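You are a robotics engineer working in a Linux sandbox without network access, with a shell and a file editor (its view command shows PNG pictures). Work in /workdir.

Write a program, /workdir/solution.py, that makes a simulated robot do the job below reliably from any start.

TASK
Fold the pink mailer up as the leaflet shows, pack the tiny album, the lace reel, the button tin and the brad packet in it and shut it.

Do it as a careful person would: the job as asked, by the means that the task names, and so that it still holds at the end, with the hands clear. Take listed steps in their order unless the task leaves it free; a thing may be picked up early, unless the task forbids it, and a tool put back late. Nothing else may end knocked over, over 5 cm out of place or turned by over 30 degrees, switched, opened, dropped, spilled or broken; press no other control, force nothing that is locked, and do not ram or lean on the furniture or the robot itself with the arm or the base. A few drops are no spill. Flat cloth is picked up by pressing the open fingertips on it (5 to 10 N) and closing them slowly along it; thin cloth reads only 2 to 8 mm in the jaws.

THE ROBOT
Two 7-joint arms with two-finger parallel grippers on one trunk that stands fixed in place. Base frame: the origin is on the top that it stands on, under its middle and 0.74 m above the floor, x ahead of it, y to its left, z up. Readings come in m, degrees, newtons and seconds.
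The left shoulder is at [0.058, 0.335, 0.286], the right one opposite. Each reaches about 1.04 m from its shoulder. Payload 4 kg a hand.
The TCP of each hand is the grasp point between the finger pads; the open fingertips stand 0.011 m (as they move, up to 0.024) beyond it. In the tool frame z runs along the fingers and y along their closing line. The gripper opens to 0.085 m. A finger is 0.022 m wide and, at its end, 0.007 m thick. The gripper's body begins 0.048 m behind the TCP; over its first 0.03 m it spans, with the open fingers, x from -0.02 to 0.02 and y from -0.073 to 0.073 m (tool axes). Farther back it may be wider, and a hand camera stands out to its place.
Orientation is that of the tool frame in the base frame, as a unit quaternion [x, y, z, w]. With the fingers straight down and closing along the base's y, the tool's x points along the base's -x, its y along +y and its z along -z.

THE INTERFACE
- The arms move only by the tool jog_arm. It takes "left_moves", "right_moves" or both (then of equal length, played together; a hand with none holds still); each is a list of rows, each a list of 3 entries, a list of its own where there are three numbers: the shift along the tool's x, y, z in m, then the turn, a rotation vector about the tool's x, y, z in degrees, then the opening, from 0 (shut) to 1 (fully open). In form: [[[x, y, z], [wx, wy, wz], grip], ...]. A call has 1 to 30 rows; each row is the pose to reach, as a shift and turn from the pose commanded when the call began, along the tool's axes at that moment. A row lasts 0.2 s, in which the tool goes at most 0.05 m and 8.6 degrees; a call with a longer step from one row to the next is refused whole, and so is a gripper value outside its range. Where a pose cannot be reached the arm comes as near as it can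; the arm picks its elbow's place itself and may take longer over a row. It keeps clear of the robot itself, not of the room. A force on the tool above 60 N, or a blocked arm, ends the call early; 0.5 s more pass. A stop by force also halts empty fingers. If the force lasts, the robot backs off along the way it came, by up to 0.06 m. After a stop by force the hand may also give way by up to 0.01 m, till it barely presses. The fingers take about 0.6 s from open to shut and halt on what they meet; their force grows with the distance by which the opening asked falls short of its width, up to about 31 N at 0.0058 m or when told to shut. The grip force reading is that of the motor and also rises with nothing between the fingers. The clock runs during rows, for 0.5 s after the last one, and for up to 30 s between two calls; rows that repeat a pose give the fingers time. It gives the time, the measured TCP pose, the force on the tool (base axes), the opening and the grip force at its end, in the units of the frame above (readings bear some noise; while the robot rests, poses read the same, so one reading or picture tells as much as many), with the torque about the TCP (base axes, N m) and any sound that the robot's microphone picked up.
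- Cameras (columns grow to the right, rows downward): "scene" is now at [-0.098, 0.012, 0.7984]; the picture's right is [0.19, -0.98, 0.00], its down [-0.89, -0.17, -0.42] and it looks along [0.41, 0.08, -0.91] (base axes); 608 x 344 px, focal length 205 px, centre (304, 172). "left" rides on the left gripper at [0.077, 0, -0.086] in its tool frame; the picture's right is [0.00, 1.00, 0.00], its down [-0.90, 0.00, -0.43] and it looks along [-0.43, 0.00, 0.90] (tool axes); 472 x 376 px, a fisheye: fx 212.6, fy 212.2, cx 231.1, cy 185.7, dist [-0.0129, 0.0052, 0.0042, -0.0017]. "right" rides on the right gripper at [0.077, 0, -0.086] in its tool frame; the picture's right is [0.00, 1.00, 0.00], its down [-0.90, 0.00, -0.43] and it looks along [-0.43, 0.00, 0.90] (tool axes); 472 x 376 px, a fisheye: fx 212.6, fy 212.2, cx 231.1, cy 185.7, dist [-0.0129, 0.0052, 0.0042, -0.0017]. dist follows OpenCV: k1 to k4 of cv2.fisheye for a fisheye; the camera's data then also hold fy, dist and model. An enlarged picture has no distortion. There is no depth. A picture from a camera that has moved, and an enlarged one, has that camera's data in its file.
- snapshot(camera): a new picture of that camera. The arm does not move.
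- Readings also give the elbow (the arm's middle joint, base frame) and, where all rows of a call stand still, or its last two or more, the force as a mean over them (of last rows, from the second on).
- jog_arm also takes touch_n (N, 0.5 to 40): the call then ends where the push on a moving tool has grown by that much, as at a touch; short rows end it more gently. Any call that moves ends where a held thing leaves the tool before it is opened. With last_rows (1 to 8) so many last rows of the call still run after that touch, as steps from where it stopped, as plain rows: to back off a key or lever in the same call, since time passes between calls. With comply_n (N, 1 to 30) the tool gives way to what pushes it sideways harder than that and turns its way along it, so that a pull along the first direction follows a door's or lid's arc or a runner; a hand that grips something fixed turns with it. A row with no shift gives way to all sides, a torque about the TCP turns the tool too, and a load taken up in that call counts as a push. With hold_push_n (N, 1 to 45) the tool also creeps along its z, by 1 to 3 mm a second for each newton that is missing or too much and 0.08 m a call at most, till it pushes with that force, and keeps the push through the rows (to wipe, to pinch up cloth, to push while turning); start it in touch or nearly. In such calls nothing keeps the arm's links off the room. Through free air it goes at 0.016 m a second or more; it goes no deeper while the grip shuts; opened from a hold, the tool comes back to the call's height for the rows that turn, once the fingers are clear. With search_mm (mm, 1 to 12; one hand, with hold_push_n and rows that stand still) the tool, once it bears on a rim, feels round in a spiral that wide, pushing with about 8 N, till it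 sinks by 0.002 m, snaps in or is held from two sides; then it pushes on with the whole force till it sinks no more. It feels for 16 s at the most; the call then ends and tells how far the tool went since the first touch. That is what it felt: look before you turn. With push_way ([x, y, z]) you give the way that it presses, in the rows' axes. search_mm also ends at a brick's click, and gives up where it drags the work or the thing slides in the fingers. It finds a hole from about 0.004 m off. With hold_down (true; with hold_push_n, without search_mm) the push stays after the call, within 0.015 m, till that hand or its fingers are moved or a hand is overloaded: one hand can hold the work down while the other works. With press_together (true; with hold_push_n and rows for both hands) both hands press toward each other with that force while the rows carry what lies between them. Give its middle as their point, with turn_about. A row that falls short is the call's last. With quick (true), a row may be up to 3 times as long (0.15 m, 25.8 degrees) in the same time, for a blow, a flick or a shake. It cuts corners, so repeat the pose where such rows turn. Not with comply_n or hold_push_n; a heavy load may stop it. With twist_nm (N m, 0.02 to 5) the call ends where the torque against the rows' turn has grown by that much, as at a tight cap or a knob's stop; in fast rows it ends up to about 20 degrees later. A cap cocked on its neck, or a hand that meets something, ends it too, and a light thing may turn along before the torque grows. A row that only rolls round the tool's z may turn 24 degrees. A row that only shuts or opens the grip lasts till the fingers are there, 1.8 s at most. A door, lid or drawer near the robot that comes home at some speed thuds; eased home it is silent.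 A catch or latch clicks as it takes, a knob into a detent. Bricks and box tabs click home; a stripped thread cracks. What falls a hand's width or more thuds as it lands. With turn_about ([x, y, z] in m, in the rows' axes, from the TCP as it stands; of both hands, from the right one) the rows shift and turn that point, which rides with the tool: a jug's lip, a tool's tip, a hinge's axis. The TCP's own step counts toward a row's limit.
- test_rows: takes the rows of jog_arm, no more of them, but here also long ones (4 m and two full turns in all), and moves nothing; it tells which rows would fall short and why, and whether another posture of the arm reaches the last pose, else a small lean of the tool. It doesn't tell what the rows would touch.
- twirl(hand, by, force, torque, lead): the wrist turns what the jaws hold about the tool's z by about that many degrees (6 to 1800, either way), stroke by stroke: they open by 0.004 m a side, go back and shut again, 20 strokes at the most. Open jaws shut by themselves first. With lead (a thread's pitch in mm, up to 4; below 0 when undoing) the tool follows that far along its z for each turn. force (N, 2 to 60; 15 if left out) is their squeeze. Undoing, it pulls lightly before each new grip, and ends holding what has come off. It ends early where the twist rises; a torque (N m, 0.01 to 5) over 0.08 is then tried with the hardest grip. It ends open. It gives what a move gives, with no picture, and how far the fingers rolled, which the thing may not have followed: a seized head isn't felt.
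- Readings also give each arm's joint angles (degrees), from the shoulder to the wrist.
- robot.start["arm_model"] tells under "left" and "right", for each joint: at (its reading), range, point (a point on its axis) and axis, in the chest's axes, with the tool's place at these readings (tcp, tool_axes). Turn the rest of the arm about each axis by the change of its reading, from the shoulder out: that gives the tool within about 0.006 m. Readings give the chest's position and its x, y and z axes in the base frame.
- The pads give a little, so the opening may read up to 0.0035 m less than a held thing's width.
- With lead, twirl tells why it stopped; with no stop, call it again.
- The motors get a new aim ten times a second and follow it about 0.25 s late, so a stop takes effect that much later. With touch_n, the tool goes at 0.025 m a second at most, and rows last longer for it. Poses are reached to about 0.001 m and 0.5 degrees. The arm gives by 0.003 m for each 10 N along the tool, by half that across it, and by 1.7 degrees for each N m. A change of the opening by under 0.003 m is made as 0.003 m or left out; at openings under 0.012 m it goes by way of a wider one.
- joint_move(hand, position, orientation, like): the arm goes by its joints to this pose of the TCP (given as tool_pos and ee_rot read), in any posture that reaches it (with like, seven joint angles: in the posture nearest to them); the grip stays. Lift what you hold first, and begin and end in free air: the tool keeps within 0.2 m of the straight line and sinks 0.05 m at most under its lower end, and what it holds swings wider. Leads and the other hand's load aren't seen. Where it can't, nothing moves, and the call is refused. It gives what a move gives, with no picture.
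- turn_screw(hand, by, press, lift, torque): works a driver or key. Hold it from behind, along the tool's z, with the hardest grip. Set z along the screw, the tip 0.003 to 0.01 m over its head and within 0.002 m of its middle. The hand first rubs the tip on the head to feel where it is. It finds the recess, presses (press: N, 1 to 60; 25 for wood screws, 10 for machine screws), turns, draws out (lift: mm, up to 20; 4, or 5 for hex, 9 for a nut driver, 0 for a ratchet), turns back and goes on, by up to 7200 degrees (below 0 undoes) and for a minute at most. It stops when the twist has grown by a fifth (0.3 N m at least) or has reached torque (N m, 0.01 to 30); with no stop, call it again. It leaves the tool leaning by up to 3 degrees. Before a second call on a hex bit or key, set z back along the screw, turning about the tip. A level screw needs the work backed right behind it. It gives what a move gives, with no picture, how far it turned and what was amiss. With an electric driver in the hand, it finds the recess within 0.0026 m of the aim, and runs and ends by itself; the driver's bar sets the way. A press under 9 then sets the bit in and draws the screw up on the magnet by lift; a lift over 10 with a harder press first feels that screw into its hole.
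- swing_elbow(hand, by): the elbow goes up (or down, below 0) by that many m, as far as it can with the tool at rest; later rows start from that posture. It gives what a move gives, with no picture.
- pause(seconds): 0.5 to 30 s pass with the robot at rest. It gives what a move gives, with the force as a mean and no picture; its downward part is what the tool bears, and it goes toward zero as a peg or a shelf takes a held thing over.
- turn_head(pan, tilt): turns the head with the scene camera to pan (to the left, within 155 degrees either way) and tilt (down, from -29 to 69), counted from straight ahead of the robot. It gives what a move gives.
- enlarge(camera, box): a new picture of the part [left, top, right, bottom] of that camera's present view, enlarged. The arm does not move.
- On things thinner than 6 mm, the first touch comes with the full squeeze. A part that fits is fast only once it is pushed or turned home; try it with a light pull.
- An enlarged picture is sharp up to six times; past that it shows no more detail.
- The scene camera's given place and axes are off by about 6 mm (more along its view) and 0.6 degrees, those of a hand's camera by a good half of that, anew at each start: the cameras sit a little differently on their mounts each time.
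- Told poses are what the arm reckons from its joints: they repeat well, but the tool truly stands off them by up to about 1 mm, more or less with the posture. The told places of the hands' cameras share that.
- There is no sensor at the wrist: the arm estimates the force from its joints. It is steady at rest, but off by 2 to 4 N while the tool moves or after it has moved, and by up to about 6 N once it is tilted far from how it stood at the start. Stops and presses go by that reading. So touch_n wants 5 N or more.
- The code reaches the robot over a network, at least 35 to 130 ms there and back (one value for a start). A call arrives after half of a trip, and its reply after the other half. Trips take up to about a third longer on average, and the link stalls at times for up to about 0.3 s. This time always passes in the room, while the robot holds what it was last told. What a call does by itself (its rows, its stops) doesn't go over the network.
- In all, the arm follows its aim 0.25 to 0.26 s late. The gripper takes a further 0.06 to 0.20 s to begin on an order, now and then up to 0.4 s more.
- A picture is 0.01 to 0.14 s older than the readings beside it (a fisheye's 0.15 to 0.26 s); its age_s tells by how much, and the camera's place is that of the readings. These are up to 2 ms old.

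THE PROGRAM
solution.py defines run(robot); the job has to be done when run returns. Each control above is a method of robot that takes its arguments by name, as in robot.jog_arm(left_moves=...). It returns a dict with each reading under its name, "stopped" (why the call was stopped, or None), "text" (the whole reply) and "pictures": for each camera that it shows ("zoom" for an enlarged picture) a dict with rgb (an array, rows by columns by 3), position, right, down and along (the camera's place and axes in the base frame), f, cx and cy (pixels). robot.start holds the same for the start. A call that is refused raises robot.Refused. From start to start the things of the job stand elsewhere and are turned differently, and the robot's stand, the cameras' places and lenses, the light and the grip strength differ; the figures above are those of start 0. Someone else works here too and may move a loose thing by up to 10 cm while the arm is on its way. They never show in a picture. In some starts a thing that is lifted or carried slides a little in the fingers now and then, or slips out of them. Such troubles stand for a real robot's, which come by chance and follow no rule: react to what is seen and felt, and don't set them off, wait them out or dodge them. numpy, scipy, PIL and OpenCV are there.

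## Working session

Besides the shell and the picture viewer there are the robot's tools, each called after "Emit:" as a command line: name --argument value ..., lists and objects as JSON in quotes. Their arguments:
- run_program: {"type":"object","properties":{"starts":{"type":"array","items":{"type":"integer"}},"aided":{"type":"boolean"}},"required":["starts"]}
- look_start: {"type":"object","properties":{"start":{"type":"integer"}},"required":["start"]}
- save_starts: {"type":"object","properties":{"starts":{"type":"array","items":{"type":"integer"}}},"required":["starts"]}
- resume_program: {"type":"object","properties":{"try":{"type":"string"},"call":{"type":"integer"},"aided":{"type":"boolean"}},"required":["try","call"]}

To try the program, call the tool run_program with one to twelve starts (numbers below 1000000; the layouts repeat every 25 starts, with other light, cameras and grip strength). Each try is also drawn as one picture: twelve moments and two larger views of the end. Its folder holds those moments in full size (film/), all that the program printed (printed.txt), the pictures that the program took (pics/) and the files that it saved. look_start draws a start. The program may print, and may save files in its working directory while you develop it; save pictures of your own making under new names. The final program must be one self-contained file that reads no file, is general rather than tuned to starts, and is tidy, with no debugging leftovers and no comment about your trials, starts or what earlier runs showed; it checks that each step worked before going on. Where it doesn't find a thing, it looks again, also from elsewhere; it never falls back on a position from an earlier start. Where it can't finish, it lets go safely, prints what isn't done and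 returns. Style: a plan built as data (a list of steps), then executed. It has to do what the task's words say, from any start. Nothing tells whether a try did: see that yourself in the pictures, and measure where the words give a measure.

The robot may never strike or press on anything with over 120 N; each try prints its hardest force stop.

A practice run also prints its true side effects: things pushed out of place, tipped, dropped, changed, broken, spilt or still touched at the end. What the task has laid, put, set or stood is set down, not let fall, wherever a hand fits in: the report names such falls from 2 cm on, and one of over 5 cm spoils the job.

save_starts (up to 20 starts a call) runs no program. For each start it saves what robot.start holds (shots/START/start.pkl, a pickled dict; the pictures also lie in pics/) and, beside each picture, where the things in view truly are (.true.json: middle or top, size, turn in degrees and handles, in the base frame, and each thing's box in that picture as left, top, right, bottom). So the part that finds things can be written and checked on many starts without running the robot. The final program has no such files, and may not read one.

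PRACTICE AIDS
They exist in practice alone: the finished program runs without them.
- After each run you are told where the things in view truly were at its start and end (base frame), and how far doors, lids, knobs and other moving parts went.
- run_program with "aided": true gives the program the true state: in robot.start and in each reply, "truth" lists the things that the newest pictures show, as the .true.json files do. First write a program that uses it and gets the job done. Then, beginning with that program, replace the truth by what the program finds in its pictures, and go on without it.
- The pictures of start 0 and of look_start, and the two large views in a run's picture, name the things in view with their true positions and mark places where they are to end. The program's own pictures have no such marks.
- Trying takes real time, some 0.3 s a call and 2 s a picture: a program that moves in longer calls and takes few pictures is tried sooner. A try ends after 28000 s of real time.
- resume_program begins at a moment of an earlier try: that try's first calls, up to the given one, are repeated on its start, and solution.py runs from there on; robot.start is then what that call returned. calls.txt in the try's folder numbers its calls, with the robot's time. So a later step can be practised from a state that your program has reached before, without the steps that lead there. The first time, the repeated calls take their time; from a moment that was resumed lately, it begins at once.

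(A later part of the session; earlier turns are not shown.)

Emit:
save_starts --starts '[20,21,22,23,24]'

```text
shots/20: start.pkl, pics/000_scene.true.json, pics/000_right.true.json, pics/000_left.true.json
shots/21: start.pkl, pics/000_scene.true.json, pics/000_right.true.json, pics/000_left.true.json
shots/22: start.pkl, pics/000_scene.true.json, pics/000_right.true.json, pics/000_left.true.json
shots/23: start.pkl, pics/000_scene.true.json, pics/000_right.true.json, pics/000_left.true.json
shots/24: start.pkl, pics/000_scene.true.json, pics/000_right.true.json, pics/000_left.true.json
```

```bash
cd /workdir; ls -R runs/003_start18; head -c 1500 runs/003_start18/printed.txt | tail -c 300; grep -v '^\[' runs/003_start18/printed.txt; cat runs/003_start18/calls.txt; python3 -c "
import json
for s in range(20,25):
    T={}
    for c in ['scene','left','right']:
        for t in json.load(open(f'shots/{s}/pics/000_{c}.true.json'))['things']: T[t['name']]=t
    m=T['pink mailer']; print(s,m['centre'],m['yaw'],T['tiny album']['centre'],T['tiny album']['yaw'])
"
```

```text
runs/003_start18:
calls.txt
film
film.png
pics
printed.txt
solution.py

runs/003_start18/film:
00_0s.png
01_0s.png
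02_0s.png
03_0s.png
04_0s.png
05_0s.png
06_0s.png
07_0s.png
08_0s.png
09_0s.png
10_0s.png
11_0s.png

runs/003_start18/pics:
000_left.json
000_left.png
000_right.json
000_right.png
000_scene.json
000_scene.png
001_zoom.json
001_zoom.png
002_zoom.json
002_zoom.png
003_zoom.json
003_zoom.png
004_zoom.json
004_zoom.png
005_zoom.json
005_zoom.png
006_zoom.json
006_zoom.png
007_zoom.json
007_zoom.png
ow": 0.0, "shut_open": [90.0, 0.0]}, {"name": "pink mailer right outer wall", "centre": [0.38, -0.246, 0.002], "moves": "turns", "axis": [-0.46, -0.89, 0.0], "pivot": [0.351, -0.231, 0.002], "now": 0.0, "shut_open": [90.0, 0.0]}, {"name": "pink mailer right front ear", "centre": [0.33, -0.33, 0.002]1.97 times; it has an f, cx and cy of its own
{'position': array([-0.0948, -0.0291,  0.8061]), 'right': array([-0.4075, -0.9132,  0.    ]), 'down': array([-0.7786,  0.3475, -0.5225]), 'along': array([ 0.4771, -0.2129, -0.8527]), 'f': 497.0, 'cx': 597.6, 'cy': 121.9, 'age_s': 0.027, 'rgb': (344, 608, 3)}
1 0.0 s enlarge
2 0.1 s enlarge
3 0.1 s enlarge
4 0.2 s enlarge
5 0.2 s enlarge
6 0.3 s enlarge
7 0.3 s enlarge
20 [0.36, -0.261, 0.002] 118.0 [0.319, 0.209, 0.014] -99.0
21 [0.358, -0.247, 0.002] 144.0 [0.344, 0.155, 0.014] 118.0
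22 [0.245, -0.171, 0.002] 112.0 [0.3, 0.164, 0.014] 160.0
23 [0.193, -0.168, 0.002] -22.0 [0.565, -0.145, 0.014] 148.0
24 [0.205, -0.105, 0.002] 106.0 [0.236, 0.293, 0.014] 34.0
```

```bash
cd /workdir; python3 -c "
import cv2,numpy as np
p='runs/003_start18/pics/'
a=[cv2.imread(p+f'00{i}_zoom.png') for i in range(1,7)]
cv2.imwrite('pics/z.png',np.vstack([np.hstack(a[i*2:i*2+2]) for i in range(3)]))
"
```

```text
(no output)
```

View /workdir/pics/z.png

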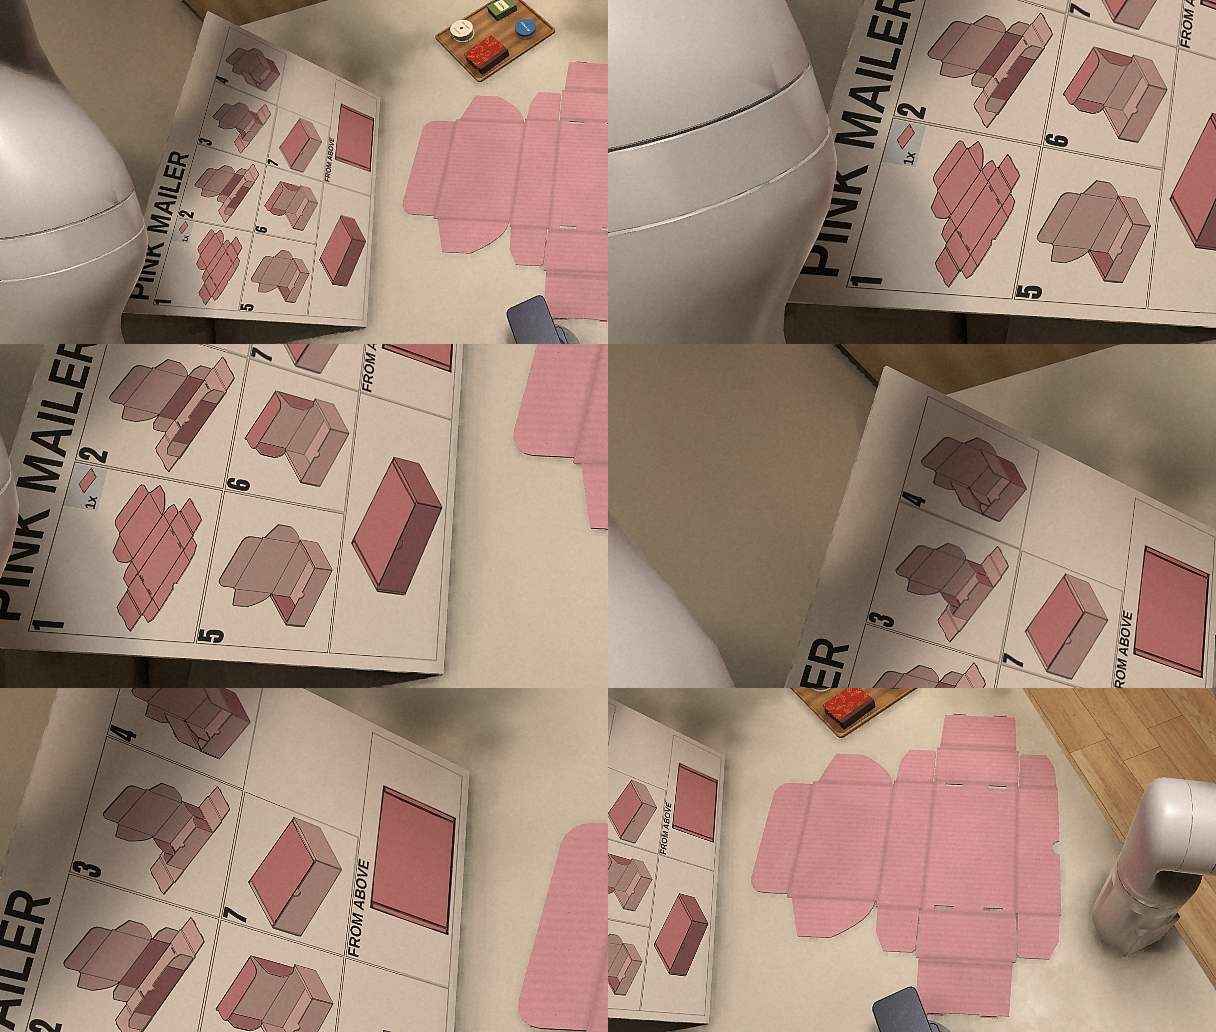

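View /workdir/runs/003_start18/film.png

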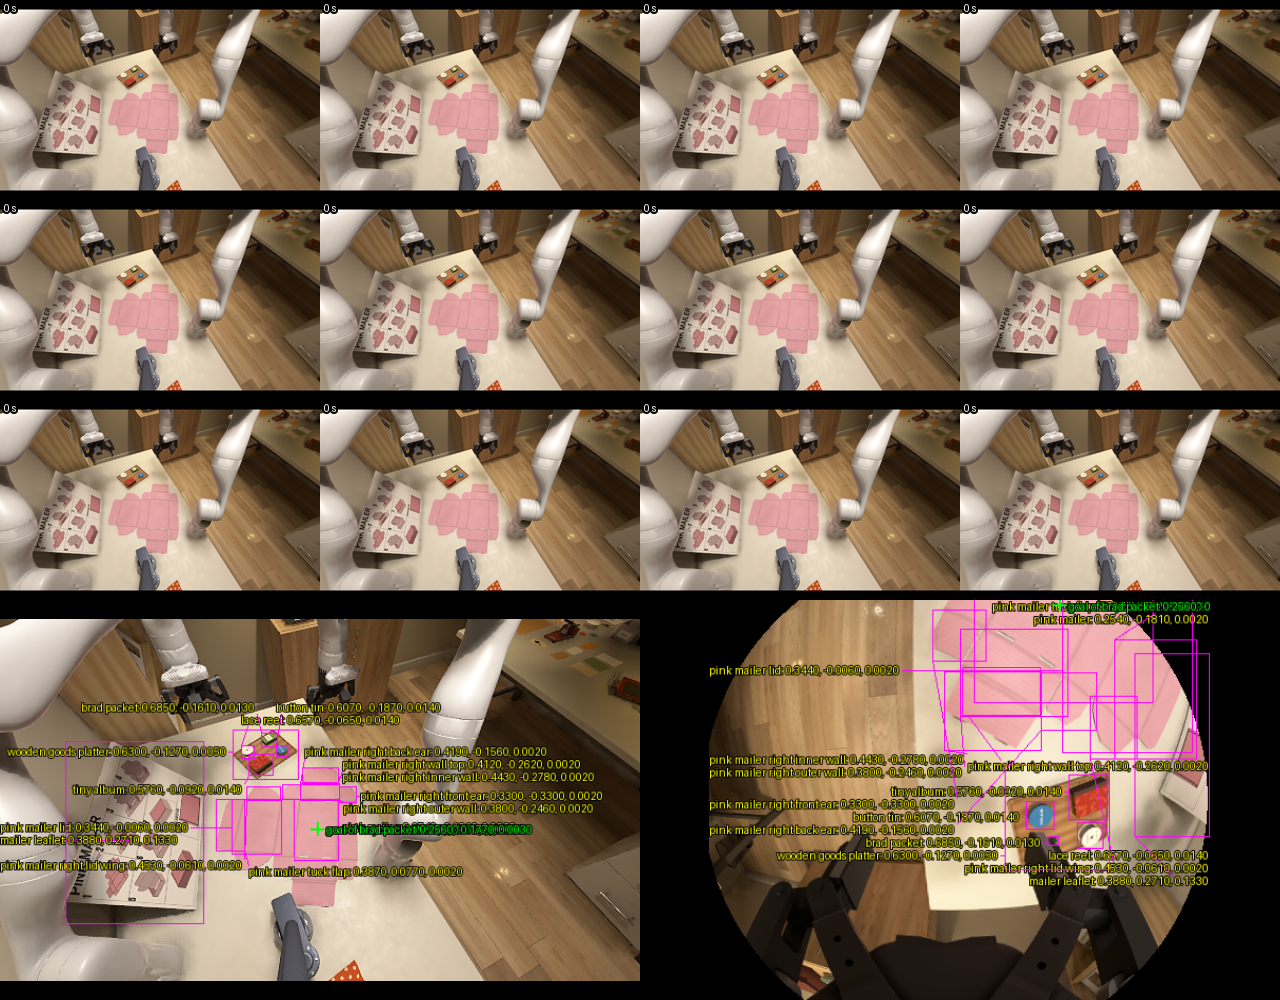

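```bash
cd /workdir; cat > solution.py <<'E'
import numpy as np, json
def run(robot):
    for b in ([75,220,135,275],[85,185,145,240],[95,150,155,205],[100,120,160,170],[115,215,175,270],[120,180,180,235],[125,145,185,200],[140,200,200,255],[140,155,200,210]):
        r=robot.enlarge(camera='scene',box=b)
        print(r['text'])
    for y in (135,185,235):
      for x in (195,275):
        r=robot.enlarge(camera='scene',box=[x,y,x+100,y+57])
E
cat > geo.py <<'E'
import json,numpy as np,glob,collections
D=collections.defaultdict(list)
for s in range(25):
    T={}
    for c in ['scene','left','right']:
        for t in json.load(open(f'shots/{s}/pics/000_{c}.true.json'))['things']: T[t['name']]=t
    m=T['pink mailer']; a=np.radians(m['yaw']); R=np.array([[np.cos(a),-np.sin(a),0],[np.sin(a),np.cos(a),0],[0,0,1]]); c=np.array(m['centre']);c[2]=0
    for n,t in T.items():
        if 'pink' in n:
            for k in ('centre','pivot','top'):
                if k in t: D[n,k].append((np.array(t[k])-c)@R)
            if 'handles' in t: D[n,'handle'].append((np.array(t['handles'][0])-c)@R)
            if 'axis' in t: D[n,'axis'].append(np.array(t['axis'])@R)
for k in sorted(D): print(k,len(D[k]),np.round(np.mean(D[k],0)*1000,1),np.round(np.std(D[k],0)*1000,1))
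E
python3 geo.py
```

```text
('pink mailer', 'centre') 25 [0. 0. 2.] [0. 0. 0.]
('pink mailer back wall', 'axis') 20 [9.999e+02 5.000e-01 0.000e+00] [2.3 3.4 0. ]
('pink mailer back wall', 'centre') 20 [-0.1 99.1  2. ] [0.6 0.5 0. ]
('pink mailer back wall', 'pivot') 20 [-0.  66.4  2. ] [0.5 0.4 0. ]
('pink mailer front wall', 'axis') 23 [-9.998e+02  4.000e-01  0.000e+00] [2.2 4.1 0. ]
('pink mailer front wall', 'centre') 23 [  0.1 -98.8   2. ] [0.4 0.4 0. ]
('pink mailer front wall', 'pivot') 23 [  0.  -66.5   2. ] [0.5 0.3 0. ]
('pink mailer inside', 'top') 25 [0.1 4.  3. ] [0.4 0.3 0. ]
('pink mailer left back ear', 'axis') 3 [   1.5 1001.1    0. ] [1.4 1.7 0. ]
('pink mailer left back ear', 'centre') 3 [-134.    97.9    2. ] [0.5 0.4 0. ]
('pink mailer left back ear', 'handle') 3 [-158.6   94.5    2. ] [0.3 0.5 0. ]
('pink mailer left back ear', 'pivot') 3 [-104.2   99.9    2. ] [0.4 0.3 0. ]
('pink mailer left front ear', 'axis') 20 [4.000e-01 9.997e+02 0.000e+00] [4.4 2.4 0. ]
('pink mailer left front ear', 'centre') 20 [-134.8  -97.9    2. ] [0.6 0.7 0. ]
('pink mailer left front ear', 'handle') 20 [-159.4  -93.9    2. ] [0.5 0.9 0. ]
('pink mailer left front ear', 'pivot') 20 [-104.9  -99.9    2. ] [0.5 0.6 0. ]
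('pink mailer left inner wall', 'axis') 8 [  3.4 999.4   0. ] [4. 2. 0.]
('pink mailer left inner wall', 'centre') 8 [-212.1    0.7    2. ] [0.3 1.1 0. ]
('pink mailer left inner wall', 'handle') 8 [-236.4    0.8    2. ] [0.3 1.  0. ]
('pink mailer left inner wall', 'pivot') 8 [-180.     0.5    2. ] [0.4 0.8 0. ]
('pink mailer left lid wing', 'axis') 1 [-1.0000e-01  1.0024e+03  0.0000e+00] [0. 0. 0.]
('pink mailer left lid wing', 'centre') 1 [-120.5  197.9    2. ] [0. 0. 0.]
('pink mailer left lid wing', 'handle') 1 [-144.5  212.6    2. ] [0. 0. 0.]
('pink mailer left lid wing', 'pivot') 1 [-96.6 195.2   2. ] [0. 0. 0.]
('pink mailer left outer wall', 'axis') 19 [4.000e-01 9.998e+02 0.000e+00] [4.5 2.4 0. ]
('pink mailer left outer wall', 'centre') 19 [-1.41e+02 -1.00e-01  2.00e+00] [0.4 0.7 0. ]
('pink mailer left outer wall', 'pivot') 19 [-1.084e+02 -1.000e-01  2.000e+00] [0.4 0.6 0. ]
('pink mailer left wall top', 'axis') 12 [  1.6 999.9   0. ] [4.8 1.8 0. ]
('pink mailer left wall top', 'centre') 12 [-176.6    0.3    2. ] [0.3 0.8 0. ]
('pink mailer left wall top', 'pivot') 12 [-1.732e+02  1.000e-01  2.000e+00] [0.5 0.8 0. ]
('pink mailer lid', 'axis') 5 [1.0013e+03 3.0000e-01 0.0000e+00] [0.8 3.7 0. ]
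('pink mailer lid', 'centre') 5 [-1.000e-01  1.966e+02  2.000e+00] [0.9 0.1 0. ]
('pink mailer lid', 'pivot') 5 [1.000e-01 1.315e+02 2.000e+00] [0.8 0.3 0. ]
('pink mailer right back ear', 'axis') 15 [ 6.e-01 -1.e+03  0.e+00] [3.7 2.3 0. ]
('pink mailer right back ear', 'centre') 15 [134.7  98.    2. ] [0.6 0.7 0. ]
('pink mailer right back ear', 'handle') 15 [159.1  93.9   2. ] [0.7 1.  0. ]
('pink mailer right back ear', 'pivot') 15 [104.7  99.9   2. ] [0.6 0.5 0. ]
('pink mailer right front ear', 'axis') 24 [-4.000e-01 -9.998e+02  0.000e+00] [4.4 2.2 0. ]
('pink mailer right front ear', 'centre') 24 [135.  -97.8   2. ] [0.5 0.8 0. ]
('pink mailer right front ear', 'handle') 24 [159.4 -93.9   2. ] [0.5 0.8 0. ]
('pink mailer right front ear', 'pivot') 24 [105.  -99.7   2. ] [0.5 0.7 0. ]
('pink mailer right inner wall', 'axis') 19 [ 6.e-01 -1.e+03  0.e+00] [3.8 2.2 0. ]
('pink mailer right inner wall', 'centre') 19 [212.2   0.3   2. ] [0.4 0.9 0. ]
('pink mailer right inner wall', 'handle') 19 [236.4   0.4   2. ] [0.5 1.1 0. ]
('pink mailer right inner wall', 'pivot') 19 [180.    0.3   2. ] [0.4 0.8 0. ]
('pink mailer right lid wing', 'axis') 6 [-4.0000e-01 -1.0003e+03  0.0000e+00] [3.5 1.3 0. ]
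('pink mailer right lid wing', 'centre') 6 [121.3 197.8   2. ] [1.2 0.5 0. ]
('pink mailer right lid wing', 'handle') 6 [144.6 212.    2. ] [1.1 0.7 0. ]
('pink mailer right lid wing', 'pivot') 6 [ 97.  194.7   2. ] [0.9 0.3 0. ]
('pink mailer right outer wall', 'axis') 24 [-4.000e-01 -9.998e+02  0.000e+00] [4.4 2.2 0. ]
('pink mailer right outer wall', 'centre') 24 [ 1.41e+02 -1.00e-01  2.00e+00] [0.4 0.7 0. ]
('pink mailer right outer wall', 'pivot') 24 [ 1.084e+02 -1.000e-01  2.000e+00] [0.5 0.7 0. ]
('pink mailer right wall top', 'axis') 21 [ 3.000e-01 -9.998e+02  0.000e+00] [3.8 2.2 0. ]
('pink mailer right wall top', 'centre') 21 [176.8   0.2   2. ] [0.4 0.9 0. ]
('pink mailer right wall top', 'pivot') 21 [173.2   0.2   2. ] [0.3 0.8 0. ]
('pink mailer tuck flap', 'axis') 2 [ 1.0014e+03 -2.0000e-01  0.0000e+00] [0.5 5.6 0. ]
('pink mailer tuck flap', 'centre') 2 [ -0.7 290.2   2. ] [2.1 0.1 0. ]
('pink mailer tuck flap', 'handle') 2 [ -0.5 311.2   2. ] [2.1 0.5 0. ]
('pink mailer tuck flap', 'pivot') 2 [-2.000e-01  2.612e+02  2.000e+00] [1.8 0.  0. ]
```

Emit:
run_program --starts '[18]' --aided true

```text
start 18: the program ran to its end; ended at 1 s after 15 calls; force stops 0; side effects: none; picture: runs/005_start18/film.png
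truly, at the start (base frame, m): pink mailer middle [0.254, -0.181, 0.002], turned -27.0 degrees; tiny album middle [0.576, -0.092, 0.014], turned 21.0 degrees; pink mailer inside top [0.256, -0.177, 0.003], turned -27.0 degrees; lace reel middle [0.657, -0.065, 0.014], turned 18.0 degrees; button tin middle [0.607, -0.187, 0.014], turned 10.0 degrees; brad packet middle [0.685, -0.161, 0.013], turned 14.0 degrees; pink mailer right inner wall middle [0.443, -0.278, 0.002], turned to 0.0 degrees (shut 90.0, open 0.0); pink mailer right wall top middle [0.412, -0.262, 0.002], turned to 0.0 degrees (shut 90.0, open 0.0); pink mailer right outer wall middle [0.38, -0.246, 0.002], turned to 0.0 degrees (shut 90.0, open 0.0); pink mailer right front ear middle [0.33, -0.33, 0.002], turned to -0.0 degrees (shut 90.0, open 0.0); pink mailer right back ear middle [0.419, -0.156, 0.002], turned to 0.0 degrees (shut 90.0, open 0.0); pink mailer right lid wing middle [0.453, -0.061, 0.002], turned to 0.0 degrees (shut 90.0, open 0.0); wooden goods platter middle [0.63, -0.127, 0.005], turned 18.0 degrees; pink mailer tuck flap middle [0.387, 0.077, 0.002], turned to -0.0 degrees (shut 90.0, open 0.0); pink mailer lid middle [0.344, -0.006, 0.002], turned to 0.0 degrees (shut 90.0, open 0.0); mailer leaflet middle [0.388, 0.271, 0.133], turned -14.0 degrees
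truly, at the end (base frame, m): pink mailer middle [0.254, -0.181, 0.002], turned -27.0 degrees; tiny album middle [0.576, -0.092, 0.014], turned 21.0 degrees; pink mailer inside top [0.256, -0.177, 0.003], turned -27.0 degrees; lace reel middle [0.657, -0.065, 0.014], turned 18.0 degrees; button tin middle [0.607, -0.187, 0.014], turned 10.0 degrees; brad packet middle [0.685, -0.161, 0.013], turned 14.0 degrees; pink mailer right inner wall middle [0.443, -0.278, 0.002], turned to 0.0 degrees (shut 90.0, open 0.0); pink mailer right wall top middle [0.412, -0.262, 0.002], turned to 0.0 degrees (shut 90.0, open 0.0); pink mailer right outer wall middle [0.38, -0.246, 0.002], turned to 0.0 degrees (shut 90.0, open 0.0); pink mailer right front ear middle [0.33, -0.33, 0.002], turned to -0.0 degrees (shut 90.0, open 0.0); pink mailer right back ear middle [0.419, -0.156, 0.002], turned to 0.0 degrees (shut 90.0, open 0.0); pink mailer right lid wing middle [0.453, -0.061, 0.002], turned to 0.0 degrees (shut 90.0, open 0.0); wooden goods platter middle [0.63, -0.127, 0.005], turned 18.0 degrees; pink mailer tuck flap middle [0.387, 0.077, 0.002], turned to -0.0 degrees (shut 90.0, open 0.0); pink mailer lid middle [0.344, -0.006, 0.002], turned to 0.0 degrees (shut 90.0, open 0.0); mailer leaflet middle [0.388, 0.271, 0.133], turned -14.0 degrees
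truly, parts that move: pink mailer right inner wall turns from 90 (shut) to 0 (open) degrees: 0 at the start, 0 to 0 on the way, 0 at the end; pink mailer right wall top turns from 90 (shut) to 0 (open) degrees: 0 at the start, 0 to 0 on the way, 0 at the end; pink mailer right outer wall turns from 90 (shut) to 0 (open) degrees: 0 at the start, 0 to 0 on the way, 0 at the end; pink mailer right front ear turns from 90 (shut) to 0 (open) degrees: -0 at the start, -0 to -0 on the way, -0 at the end; pink mailer right back ear turns from 90 (shut) to 0 (open) degrees: 0 at the start, 0 to 0 on the way, 0 at the end; pink mailer right lid wing turns from 90 (shut) to 0 (open) degrees: 0 at the start, 0 to 0 on the way, 0 at the end; pink mailer tuck flap turns from 90 (shut) to 0 (open) degrees: -0 at the start, -0 to -0 on the way, -0 at the end; pink mailer lid turns from 90 (shut) to 0 (open) degrees: 0 at the start, 0 to 0 on the way, 0 at the end
6.25 times; it has an f, cx and cy of its own
6.25 times; it has an f, cx and cy of its own
6.25 times; it has an f, cx and cy of its own
6.88 times; it has an f, cx and cy of its own
6.25 times; it has an f, cx and cy of its own
6.25 times; it has an f, cx and cy of its own
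6.25 times; it has an f, cx and cy of its own
6.25 times; it has an f, cx and cy of its own
6.25 times; it has an f, cx and cy of its own
```

```bash
cd /workdir; cat > rect.py <<'E'
import cv2,numpy as np,json
p='runs/005_start18/pics/'
def load(i):
    c=json.load(open(p+f'{i:03d}_zoom.json')); return cv2.imread(p+f'{i:03d}_zoom.png'),c
def proj(c,P):
    d=P-np.array(c['position']); z=d@np.array(c['along'])
    return c['cx']+c['f']*(d@np.array(c['right']))/z, c['cy']+c['f']*(d@np.array(c['down']))/z
def mosaic(ids,P):
    acc=np.zeros(P.shape[:2]+(3,));w=np.zeros(P.shape[:2])
    for i in ids:
        im,c=load(i);u,v=proj(c,P)
        ww=np.clip(np.minimum(np.minimum(u,607-u),np.minimum(v,343-v)),0,40)
        acc+=cv2.remap(im,u.astype('f'),v.astype('f'),cv2.INTER_CUBIC)*ww[...,None];w+=ww
    return (acc/np.maximum(w,1e-6)[...,None]).astype('u1')
a=np.radians(-14);ex=np.array([np.cos(a),np.sin(a),0]);ey=np.array([-np.sin(a),np.cos(a),0])
up=ey*0.15+np.array([0,0,.265]);up/=np.linalg.norm(up)
U,V=np.meshgrid(np.linspace(-.24,.24,1600),np.linspace(.18,-.18,1200))
P=np.array([.388,.271,.133])+U[...,None]*ex+V[...,None]*up
m=mosaic(range(1,10),P)
cv2.imwrite('pics/leaf.png',cv2.convertScaleAbs(m,alpha=1.5))
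a=np.radians(-27);ex=np.array([np.cos(a),np.sin(a),0]);ey=np.array([-np.sin(a),np.cos(a),0])
U,V=np.meshgrid(np.arange(-.28,.28,.0004),np.arange(.35,-.17,-.0004))
P=np.array([.254,-.181,.003])+U[...,None]*ex+V[...,None]*ey
cv2.imwrite('pics/blank.png',mosaic(range(10,16),P))
E
python3 rect.py
```

```text
(no output)
```

View /workdir/pics/leaf.png

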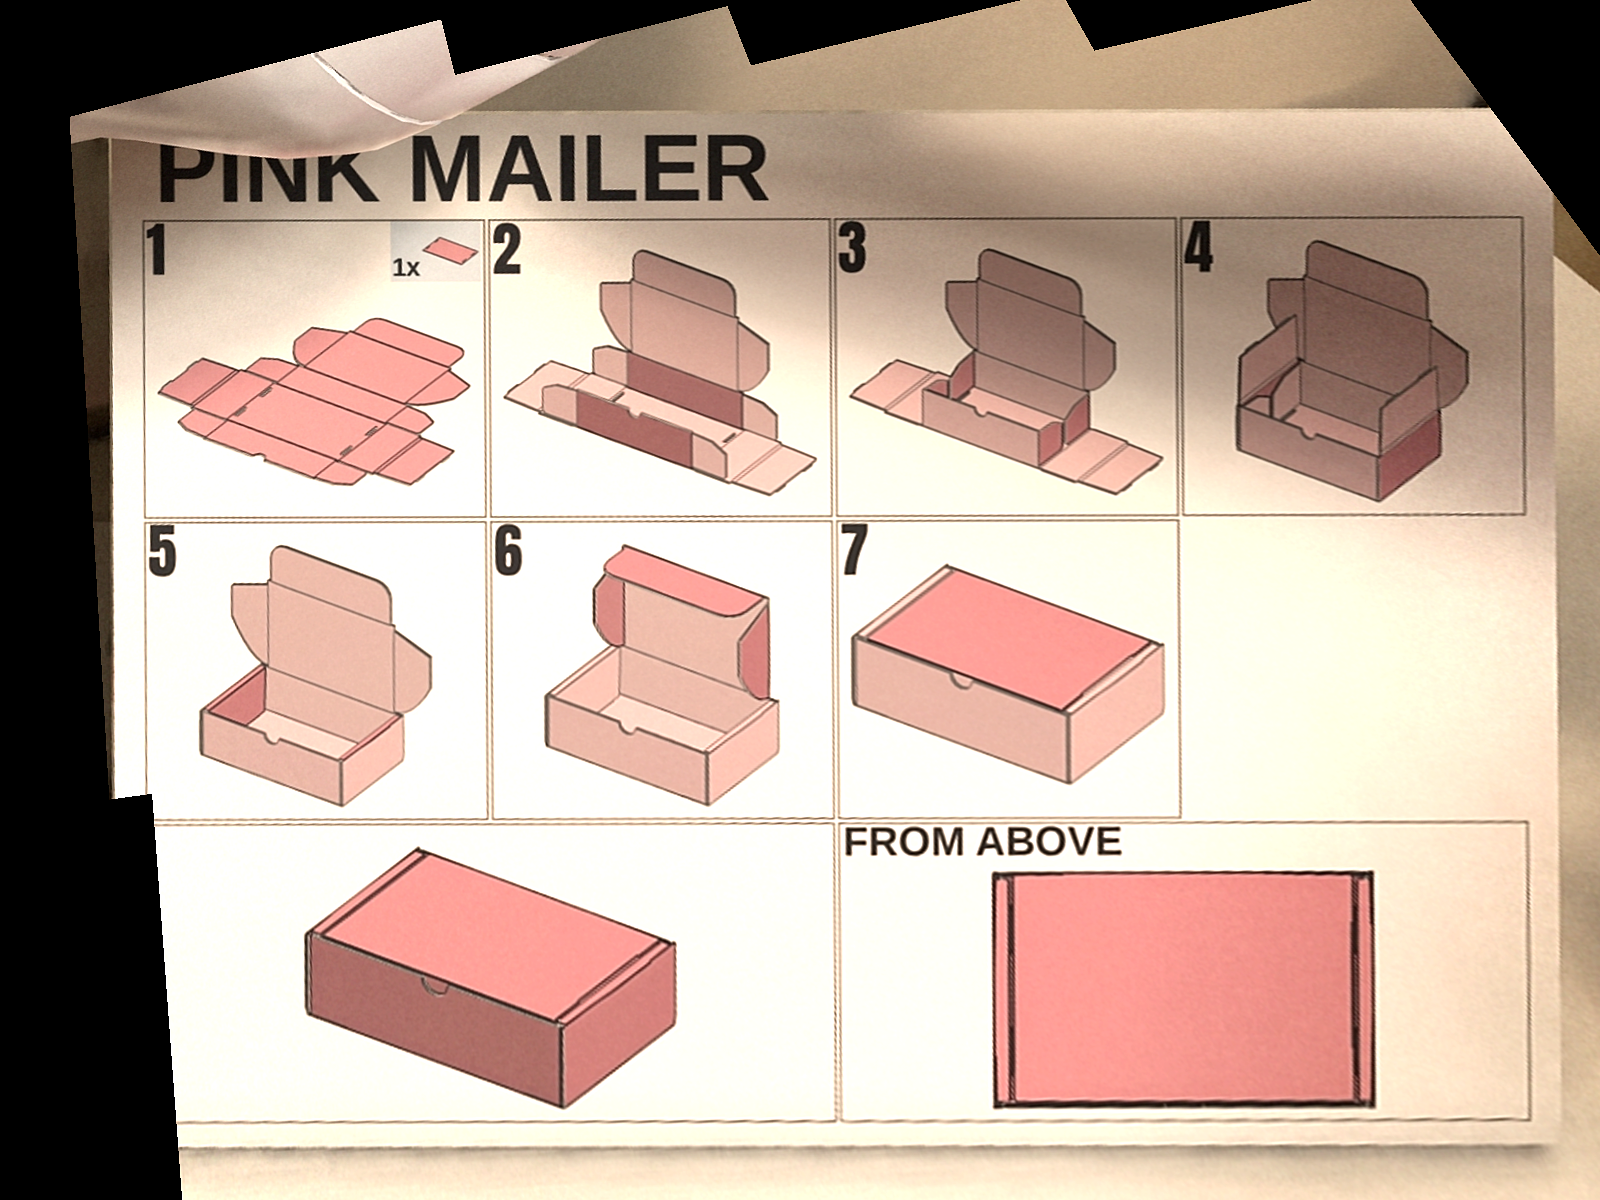

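View /workdir/pics/blank.png

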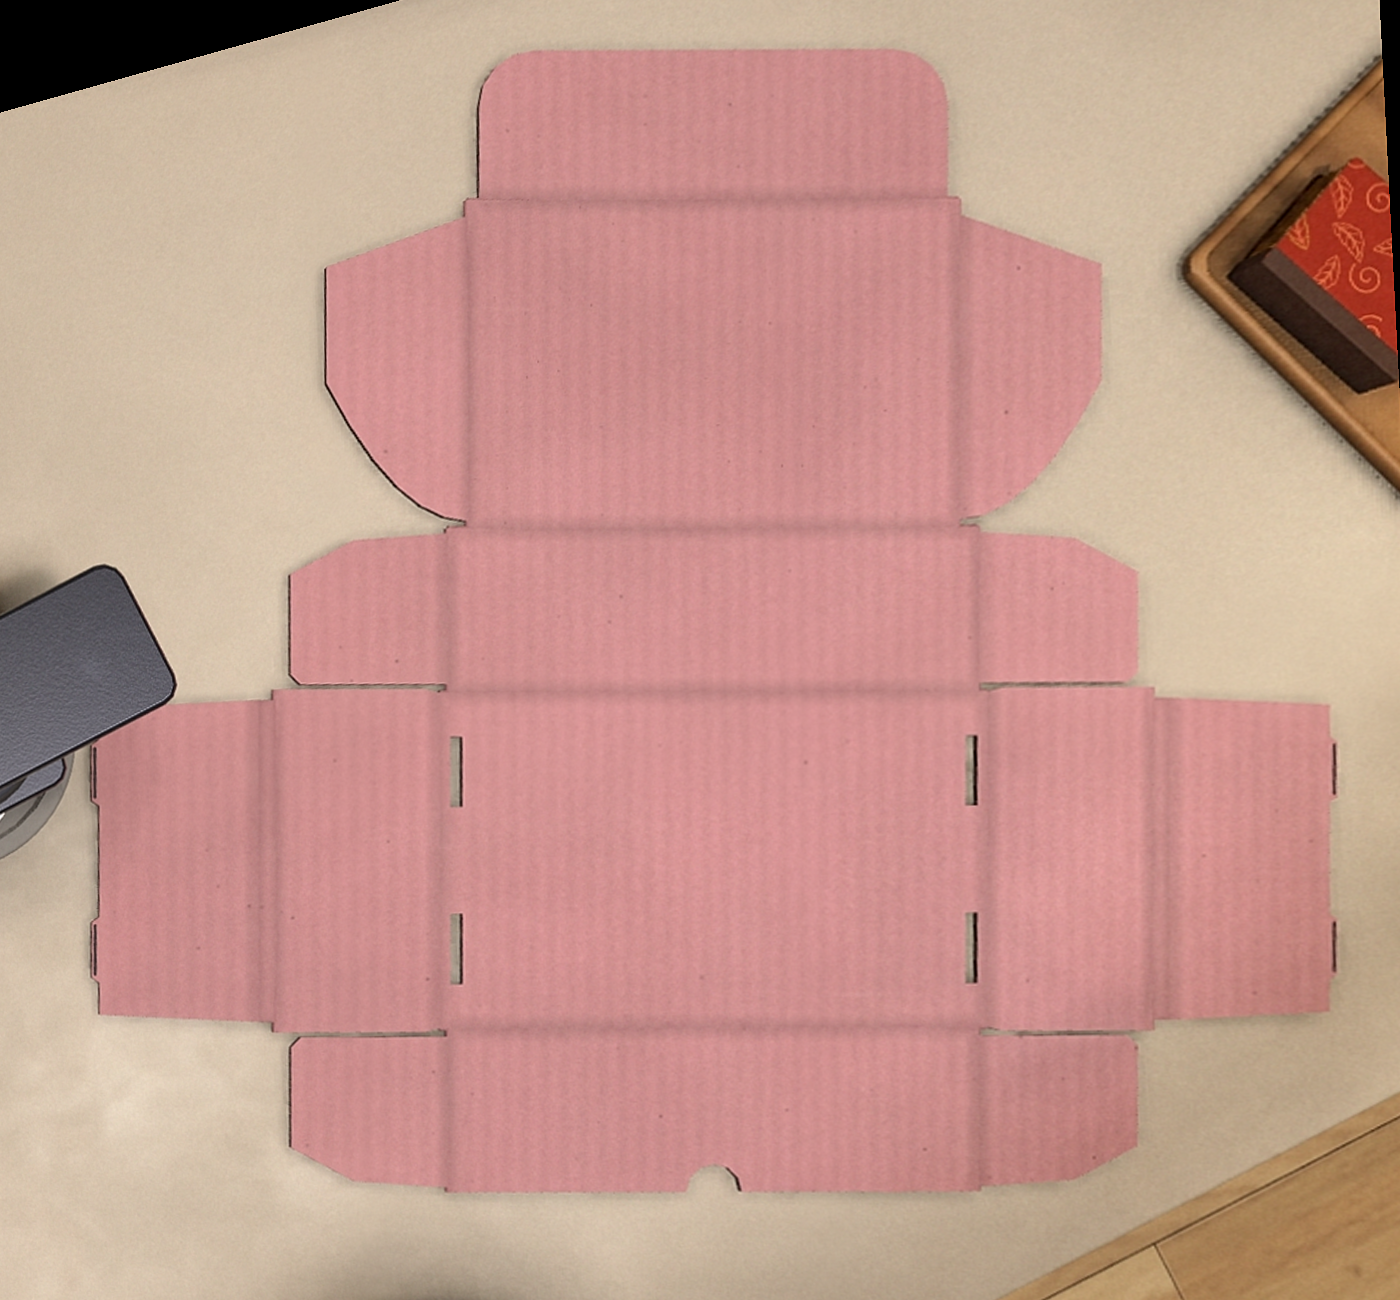

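```bash
mkdir -p /workdir/dev; cd /workdir; cat > dev/lib0.py <<'E'
import numpy as np, json, time
from scipy.spatial.transform import Rotation as Rot
def unit(v):
    v=np.array(v,float); return v/np.linalg.norm(v)
def rz(d): return Rot.from_euler('z',d,degrees=True).as_matrix()
def rot(axis,d): return Rot.from_rotvec(unit(axis)*np.radians(d)).as_matrix()
def frame(z,x):
    z=unit(z); x=np.array(x,float); x=unit(x-z*(x@z)); return np.column_stack([x,np.cross(z,x),z])
class Bot:
    def __init__(s,robot):
        s.r=robot; s.last=robot.start; s.cmd={}; s.grip={}; s.T={}
        for h in('left','right'):
            s.sync(h); s.grip[h]=min(1,max(0,s.last[h+'_width']/0.085))
            if s.grip[h]<0.03: s.grip[h]=0
        s.note(s.last)
    def note(s,r):
        s.last=r if 'left_tool_pos' in r else s.last
        for t in r.get('truth') or []: s.T[t['name'].replace('pink mailer ','')]=t
        s.fresh=[t['name'].replace('pink mailer ','') for t in r.get('truth') or []]
        return r
    def pose(s,h): return np.array(s.last[h+'_tool_pos']),Rot.from_quat(s.last[h+'_ee_rot']).as_matrix()
    def sync(s,h): s.cmd[h]=s.pose(h)
    def go(s,left=None,right=None,v=0.04,w=8.0,**kw):
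        paths={h:p for h,p in(('left',left),('right',right)) if p}
        n=max(len(p) for p in paths.values())
        rows={h:[] for h in paths}
        cur={h:s.cmd[h]+(s.grip[h],) for h in paths}
        for i in range(n):
            tg={}
            for h,p in paths.items():
                q=p[min(i,len(p)-1)]
                tg[h]=tuple(cur[h][k] if (k>=len(q) or q[k] is None) else q[k] for k in range(3))
            rv={h:Rot.from_matrix(cur[h][1].T@tg[h][1]).as_rotvec() for h in paths}
            k=max(max(1,int(np.ceil(np.linalg.norm(tg[h][0]-cur[h][0])/v-1e-6)),int(np.ceil(np.degrees(np.linalg.norm(rv[h]))/w-1e-6))) for h in paths)
            for h in paths:
                for j in range(1,k+1):
                    rows[h].append((cur[h][0]+(tg[h][0]-cur[h][0])*j/k,cur[h][1]@Rot.from_rotvec(rv[h]*j/k).as_matrix(),tg[h][2]))
                cur[h]=tg[h]
        N=len(next(iter(rows.values())))
        for a in range(0,N,30):
            args={}
            for h in rows:
                p0,R0=s.cmd[h]
                args[h+'_moves']=[[(R0.T@(p-p0)).tolist(),np.degrees(Rot.from_matrix(R0.T@R).as_rotvec()).tolist(),float(g)] for p,R,g in rows[h][a:a+30]]
            r=s.note(s.r.jog_arm(**args,**kw))
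            for h in rows:
                e=rows[h][a:a+30][-1]; s.cmd[h]=e[:2]; s.grip[h]=e[2]
            if r['stopped']:
                print('  stopped:',r['stopped'])
                for h in rows: s.sync(h)
                break
        return r
    def mailer(s):
        m=s.T['pink mailer']; s.c=np.array(m['centre'][:2]+[0]); s.M=rz(m['yaw'])
        if 'right inner wall' in s.T and 'right inner wall' in s.fresh and abs(s.T['right outer wall']['now'])<2:
            d=np.array(s.T['right inner wall']['handles'][0])-s.c; s.M=rz(np.degrees(np.arctan2(d[1],d[0])))
    def tip(s,p,z=(0,0,-1),x=(1,0,0),g=0,L=0.024):
        R=s.M@frame(z,x); return (s.c+s.M@(np.array(p)/1000)-R[:,2]*L,R,g)
    def show(s,tag,hands=('left','right')):
        o=f'{tag} t={s.last["time_s"]:.0f}'
        for h in hands:
            p,R=s.pose(h); o+=f' | {h[0]} tip={np.round(s.M.T@(p+R[:,2]*.024-s.c)*1000,1).tolist()} F={np.round(s.M.T@s.last[h+"_ft_force"],1).tolist()} err={np.linalg.norm(p-s.cmd[h][0])*1000:.1f}'
        print(o)
    def angles(s):
        m=s.T['pink mailer']
        print('     ',m['centre'],m['yaw'],m['tilt'],{''.join(w[0] for w in n.split()):s.T[n]['now'] for n in s.fresh if 'now' in s.T[n] and abs(s.T[n]['now'])>0.9})
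    def snap(s,cam='scene'):
        return s.note(s.r.snapshot(camera=cam))
    def zoom(s,P,half=50,cam='scene'):
        c=s.scene if hasattr(s,'scene') else s.snap()['pictures']['scene']; s.scene=c
        d=s.c+s.M@(np.array(P)/1000)-c['position']; z=d@c['along']
        u=c['cx']+c['f']*(d@c['right'])/z; v=c['cy']+c['f']*(d@c['down'])/z
        return s.note(s.r.enlarge(camera='scene',box=[int(u-half),int(v-half*.56),int(u+half),int(v+half*.56)]))
E
cat > dev/e1.py <<'E'
def run(robot):
    b=Bot(robot); b.mailer()
    t=time.time()
    zl=(-0.35,0,-1)
    r=b.go(left=[b.tip((30,0,150),z=zl,x=(1,0,0))],right=[b.tip((-50,-140,100),x=(-1,0,0))])
    print(r['text'],list(r['pictures']),list(r),time.time()-t)
    b.show('above')
    r=b.go(left=[b.tip((30,0,20),z=zl,x=(1,0,0))],right=[b.tip((-50,-145,20),x=(-1,0,0))])
    b.show('low')
    r=b.go(left=[b.tip((30,0,-3),z=zl,x=(1,0,0))],touch_n=10); b.show('hold'); print(r['text'])
    r=b.go(right=[b.tip((-50,-145,-5),x=(-1,0,0))],touch_n=5); b.show('table'); print(r['text'])
    b.snap('left');b.snap('right');b.zoom((0,-60,0));b.angles()
E
cat dev/lib0.py dev/e1.py > solution.py
```

```text
(no output)
```

Emit:
run_program --starts '[13]' --aided true

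```text
start 13: the program ran to its end; ended at 9 s after 8 calls; force stops 0; side effects: none; picture: runs/006_start13/film.png
truly, at the start (base frame, m): pink mailer middle [0.298, -0.162, 0.002], turned 100.0 degrees; tiny album middle [0.271, 0.174, 0.014], turned 132.0 degrees; pink mailer inside top [0.294, -0.163, 0.003], turned 100.0 degrees; lace reel middle [0.218, 0.24, 0.014], turned 129.0 degrees; button tin middle [0.349, 0.236, 0.014], turned 121.0 degrees; brad packet middle [0.298, 0.3, 0.013], turned 125.0 degrees; pink mailer right front ear middle [0.37, -0.012, 0.002], turned to -0.0 degrees (shut 90.0, open 0.0); pink mailer right outer wall middle [0.273, -0.024, 0.002], turned to 0.0 degrees (shut 90.0, open 0.0); pink mailer front wall middle [0.395, -0.144, 0.002], turned to 0.0 degrees (shut 90.0, open 0.0); pink mailer right wall top middle [0.266, 0.012, 0.002], turned to 0.0 degrees (shut 90.0, open 0.0); pink mailer right inner wall middle [0.26, 0.046, 0.002], turned to 0.0 degrees (shut 90.0, open 0.0); wooden goods platter middle [0.285, 0.236, 0.005], turned 129.0 degrees; pink mailer right back ear middle [0.178, -0.047, 0.002], turned to 0.0 degrees (shut 90.0, open 0.0); pink mailer back wall middle [0.201, -0.18, 0.002], turned to -0.0 degrees (shut 90.0, open 0.0); pink mailer left front ear middle [0.419, -0.277, 0.002], turned to -0.0 degrees (shut 90.0, open 0.0); pink mailer left outer wall middle [0.324, -0.301, 0.002], turned to 0.0 degrees (shut 90.0, open 0.0)
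truly, at the end (base frame, m): pink mailer middle [0.298, -0.162, 0.002], turned 100.0 degrees; tiny album middle [0.271, 0.174, 0.014], turned 132.0 degrees; pink mailer inside top [0.294, -0.163, 0.003], turned 100.0 degrees; lace reel middle [0.218, 0.24, 0.014], turned 129.0 degrees; button tin middle [0.349, 0.236, 0.014], turned 121.0 degrees; brad packet middle [0.298, 0.3, 0.013], turned 125.0 degrees; pink mailer front wall middle [0.395, -0.144, 0.002], turned to 0.0 degrees (shut 90.0, open 0.0); pink mailer right outer wall middle [0.273, -0.024, 0.002], turned to 0.0 degrees (shut 90.0, open 0.0); pink mailer right front ear middle [0.37, -0.012, 0.002], turned to -0.0 degrees (shut 90.0, open 0.0); pink mailer right wall top middle [0.266, 0.012, 0.002], turned to 0.0 degrees (shut 90.0, open 0.0); pink mailer left front ear middle [0.419, -0.277, 0.002], turned to -0.0 degrees (shut 90.0, open 0.0); pink mailer right back ear middle [0.178, -0.047, 0.002], turned to 0.0 degrees (shut 90.0, open 0.0); pink mailer back wall middle [0.201, -0.18, 0.002], turned to -0.0 degrees (shut 90.0, open 0.0); pink mailer right inner wall middle [0.26, 0.046, 0.002], turned to 0.0 degrees (shut 90.0, open 0.0); pink mailer left outer wall middle [0.324, -0.301, 0.002], turned to 0.0 degrees (shut 90.0, open 0.0); pink mailer left wall top middle [0.331, -0.336, 0.002], turned to 0.0 degrees (shut 90.0, open 0.0)
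truly, parts that move: pink mailer right front ear turns from 90 (shut) to 0 (open) degrees: -0 at the start, -0 to -0 on the way, -0 at the end; pink mailer right outer wall turns from 90 (shut) to 0 (open) degrees: 0 at the start, 0 to 0 on the way, 0 at the end; pink mailer front wall turns from 90 (shut) to 0 (open) degrees: 0 at the start, 0 to 0 on the way, 0 at the end; pink mailer right wall top turns from 90 (shut) to 0 (open) degrees: 0 at the start, 0 to 0 on the way, 0 at the end; pink mailer right inner wall turns from 90 (shut) to 0 (open) degrees: 0 at the start, 0 to 0 on the way, 0 at the end; pink mailer right back ear turns from 90 (shut) to 0 (open) degrees: 0 at the start, 0 to 0 on the way, 0 at the end; pink mailer back wall turns from 90 (shut) to 0 (open) degrees: -0 at the start, -0 to -0 on the way, -0 at the end; pink mailer left front ear turns from 90 (shut) to 0 (open) degrees: -0 at the start, -0 to -0 on the way, -0 at the end
_force', 'right_torque', 'right_width', 'right_gripper_force', 'right_joint angles', 'right_elbow', 'right hand out of reach, approached as far as the arm can', "left joints allow a turn about the tool's z of", "right joints allow a turn about the tool's z of", 'chest position', 'chest axes', 'head pan, tilt', 'truth', 'pictures'] 3.4132845401763916
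above t=4 | l tip=[59.6, -18.9, 161.4] F=[-0.6, -0.1, 1.5] err=36.3 | r tip=[-34.1, -136.6, 119.1] F=[-0.6, -1.3, -0.2] err=25.1
low t=5 | l tip=[61.2, -16.9, 64.5] F=[-0.5, -0.2, 2.3] err=56.7 | r tip=[-35.0, -137.1, 70.1] F=[0.1, -1.5, -0.5] err=52.9
hold t=7 | l tip=[62.0, -16.2, 40.7] F=[-0.7, 0.5, 2.4] err=56.2 | r tip=[-35.0, -137.2, 70.5] F=[0.1, -1.5, -0.5] err=53.3
time_s: 6.6
left_tool_pos: [0.301, -0.0909, 0.0635]
left_ee_rot: [0.589, 0.793, -0.101, 0.119]
left_ft_force: [-0.4, -0.8, 2.4]
left_torque: [0.36, 0.03, 0.26]
left_width: 0.0
left_gripper_force: 20.2
left_joint angles: [23.1, 46.8, -50.1, 114.5, 69.4, 30.0, 134.5]
left_elbow: [0.3419, 0.2178, 0.5772]
right_tool_pos: [0.4392, -0.1714, 0.0945]
right_ee_rot: [0.708, -0.706, 0.001, -0.001]
right_ft_force: [1.5, 0.4, -0.5]
right_torque: [-0.02, 0.26, 0.02]
right_width: 0.0
right_gripper_force: 21.8
right_joint angles: [-14.1, 95.1, -117.2, 109.4, 85.9, 117.3, 175.2]
right_elbow: [0.4631, -0.447, 0.2541]
left joints allow a turn about the tool's z of: [50.0, -360.0]
chest position: [-0.0001, 0.0001, 0.2857]
chest axes: [[1.0, 0.0, 0.0], [0.0, 1.0, 0.0], [0.0, 0.0, 1.0]]
head pan, tilt: [1.2, 63.7]
table t=8 | l tip=[61.8, -16.5, 41.1] F=[-0.7, 0.5, 2.4] err=56.6 | r tip=[-36.8, -136.0, 46.1] F=[1.1, -2.5, 0.7] err=53.6
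time_s: 8.4
left_tool_pos: [0.3013, -0.091, 0.0639]
left_ee_rot: [0.589, 0.793, -0.101, 0.119]
left_ft_force: [-0.4, -0.8, 2.4]
left_torque: [0.36, 0.04, 0.28]
left_width: 0.0
left_gripper_force: 19.7
left_joint angles: [23.1, 46.8, -50.1, 114.4, 69.4, 30.0, 134.5]
left_elbow: [0.3418, 0.2179, 0.578]
right_tool_pos: [0.4384, -0.1732, 0.0701]
right_ee_rot: [-0.705, 0.709, -0.004, -0.002]
right_ft_force: [2.3, 1.5, 0.7]
right_torque: [-0.18, 0.36, -0.07]
right_width: 0.0
right_gripper_force: 21.6
right_joint angles: [-14.2, 98.4, -116.0, 110.6, 89.1, 117.7, 175.1]
right_elbow: [0.4611, -0.446, 0.2301]
right joints allow a turn about the tool's z of: [350.0, 0.0]
chest position: [-0.0001, 0.0001, 0.2857]
chest axes: [[1.0, 0.0, 0.0], [0.0, 1.0, 0.0], [0.0, 0.0, 1.0]]
head pan, tilt: [1.2, 63.7]
      [0.298, -0.162, 0.002] 100.0 0 {}
```

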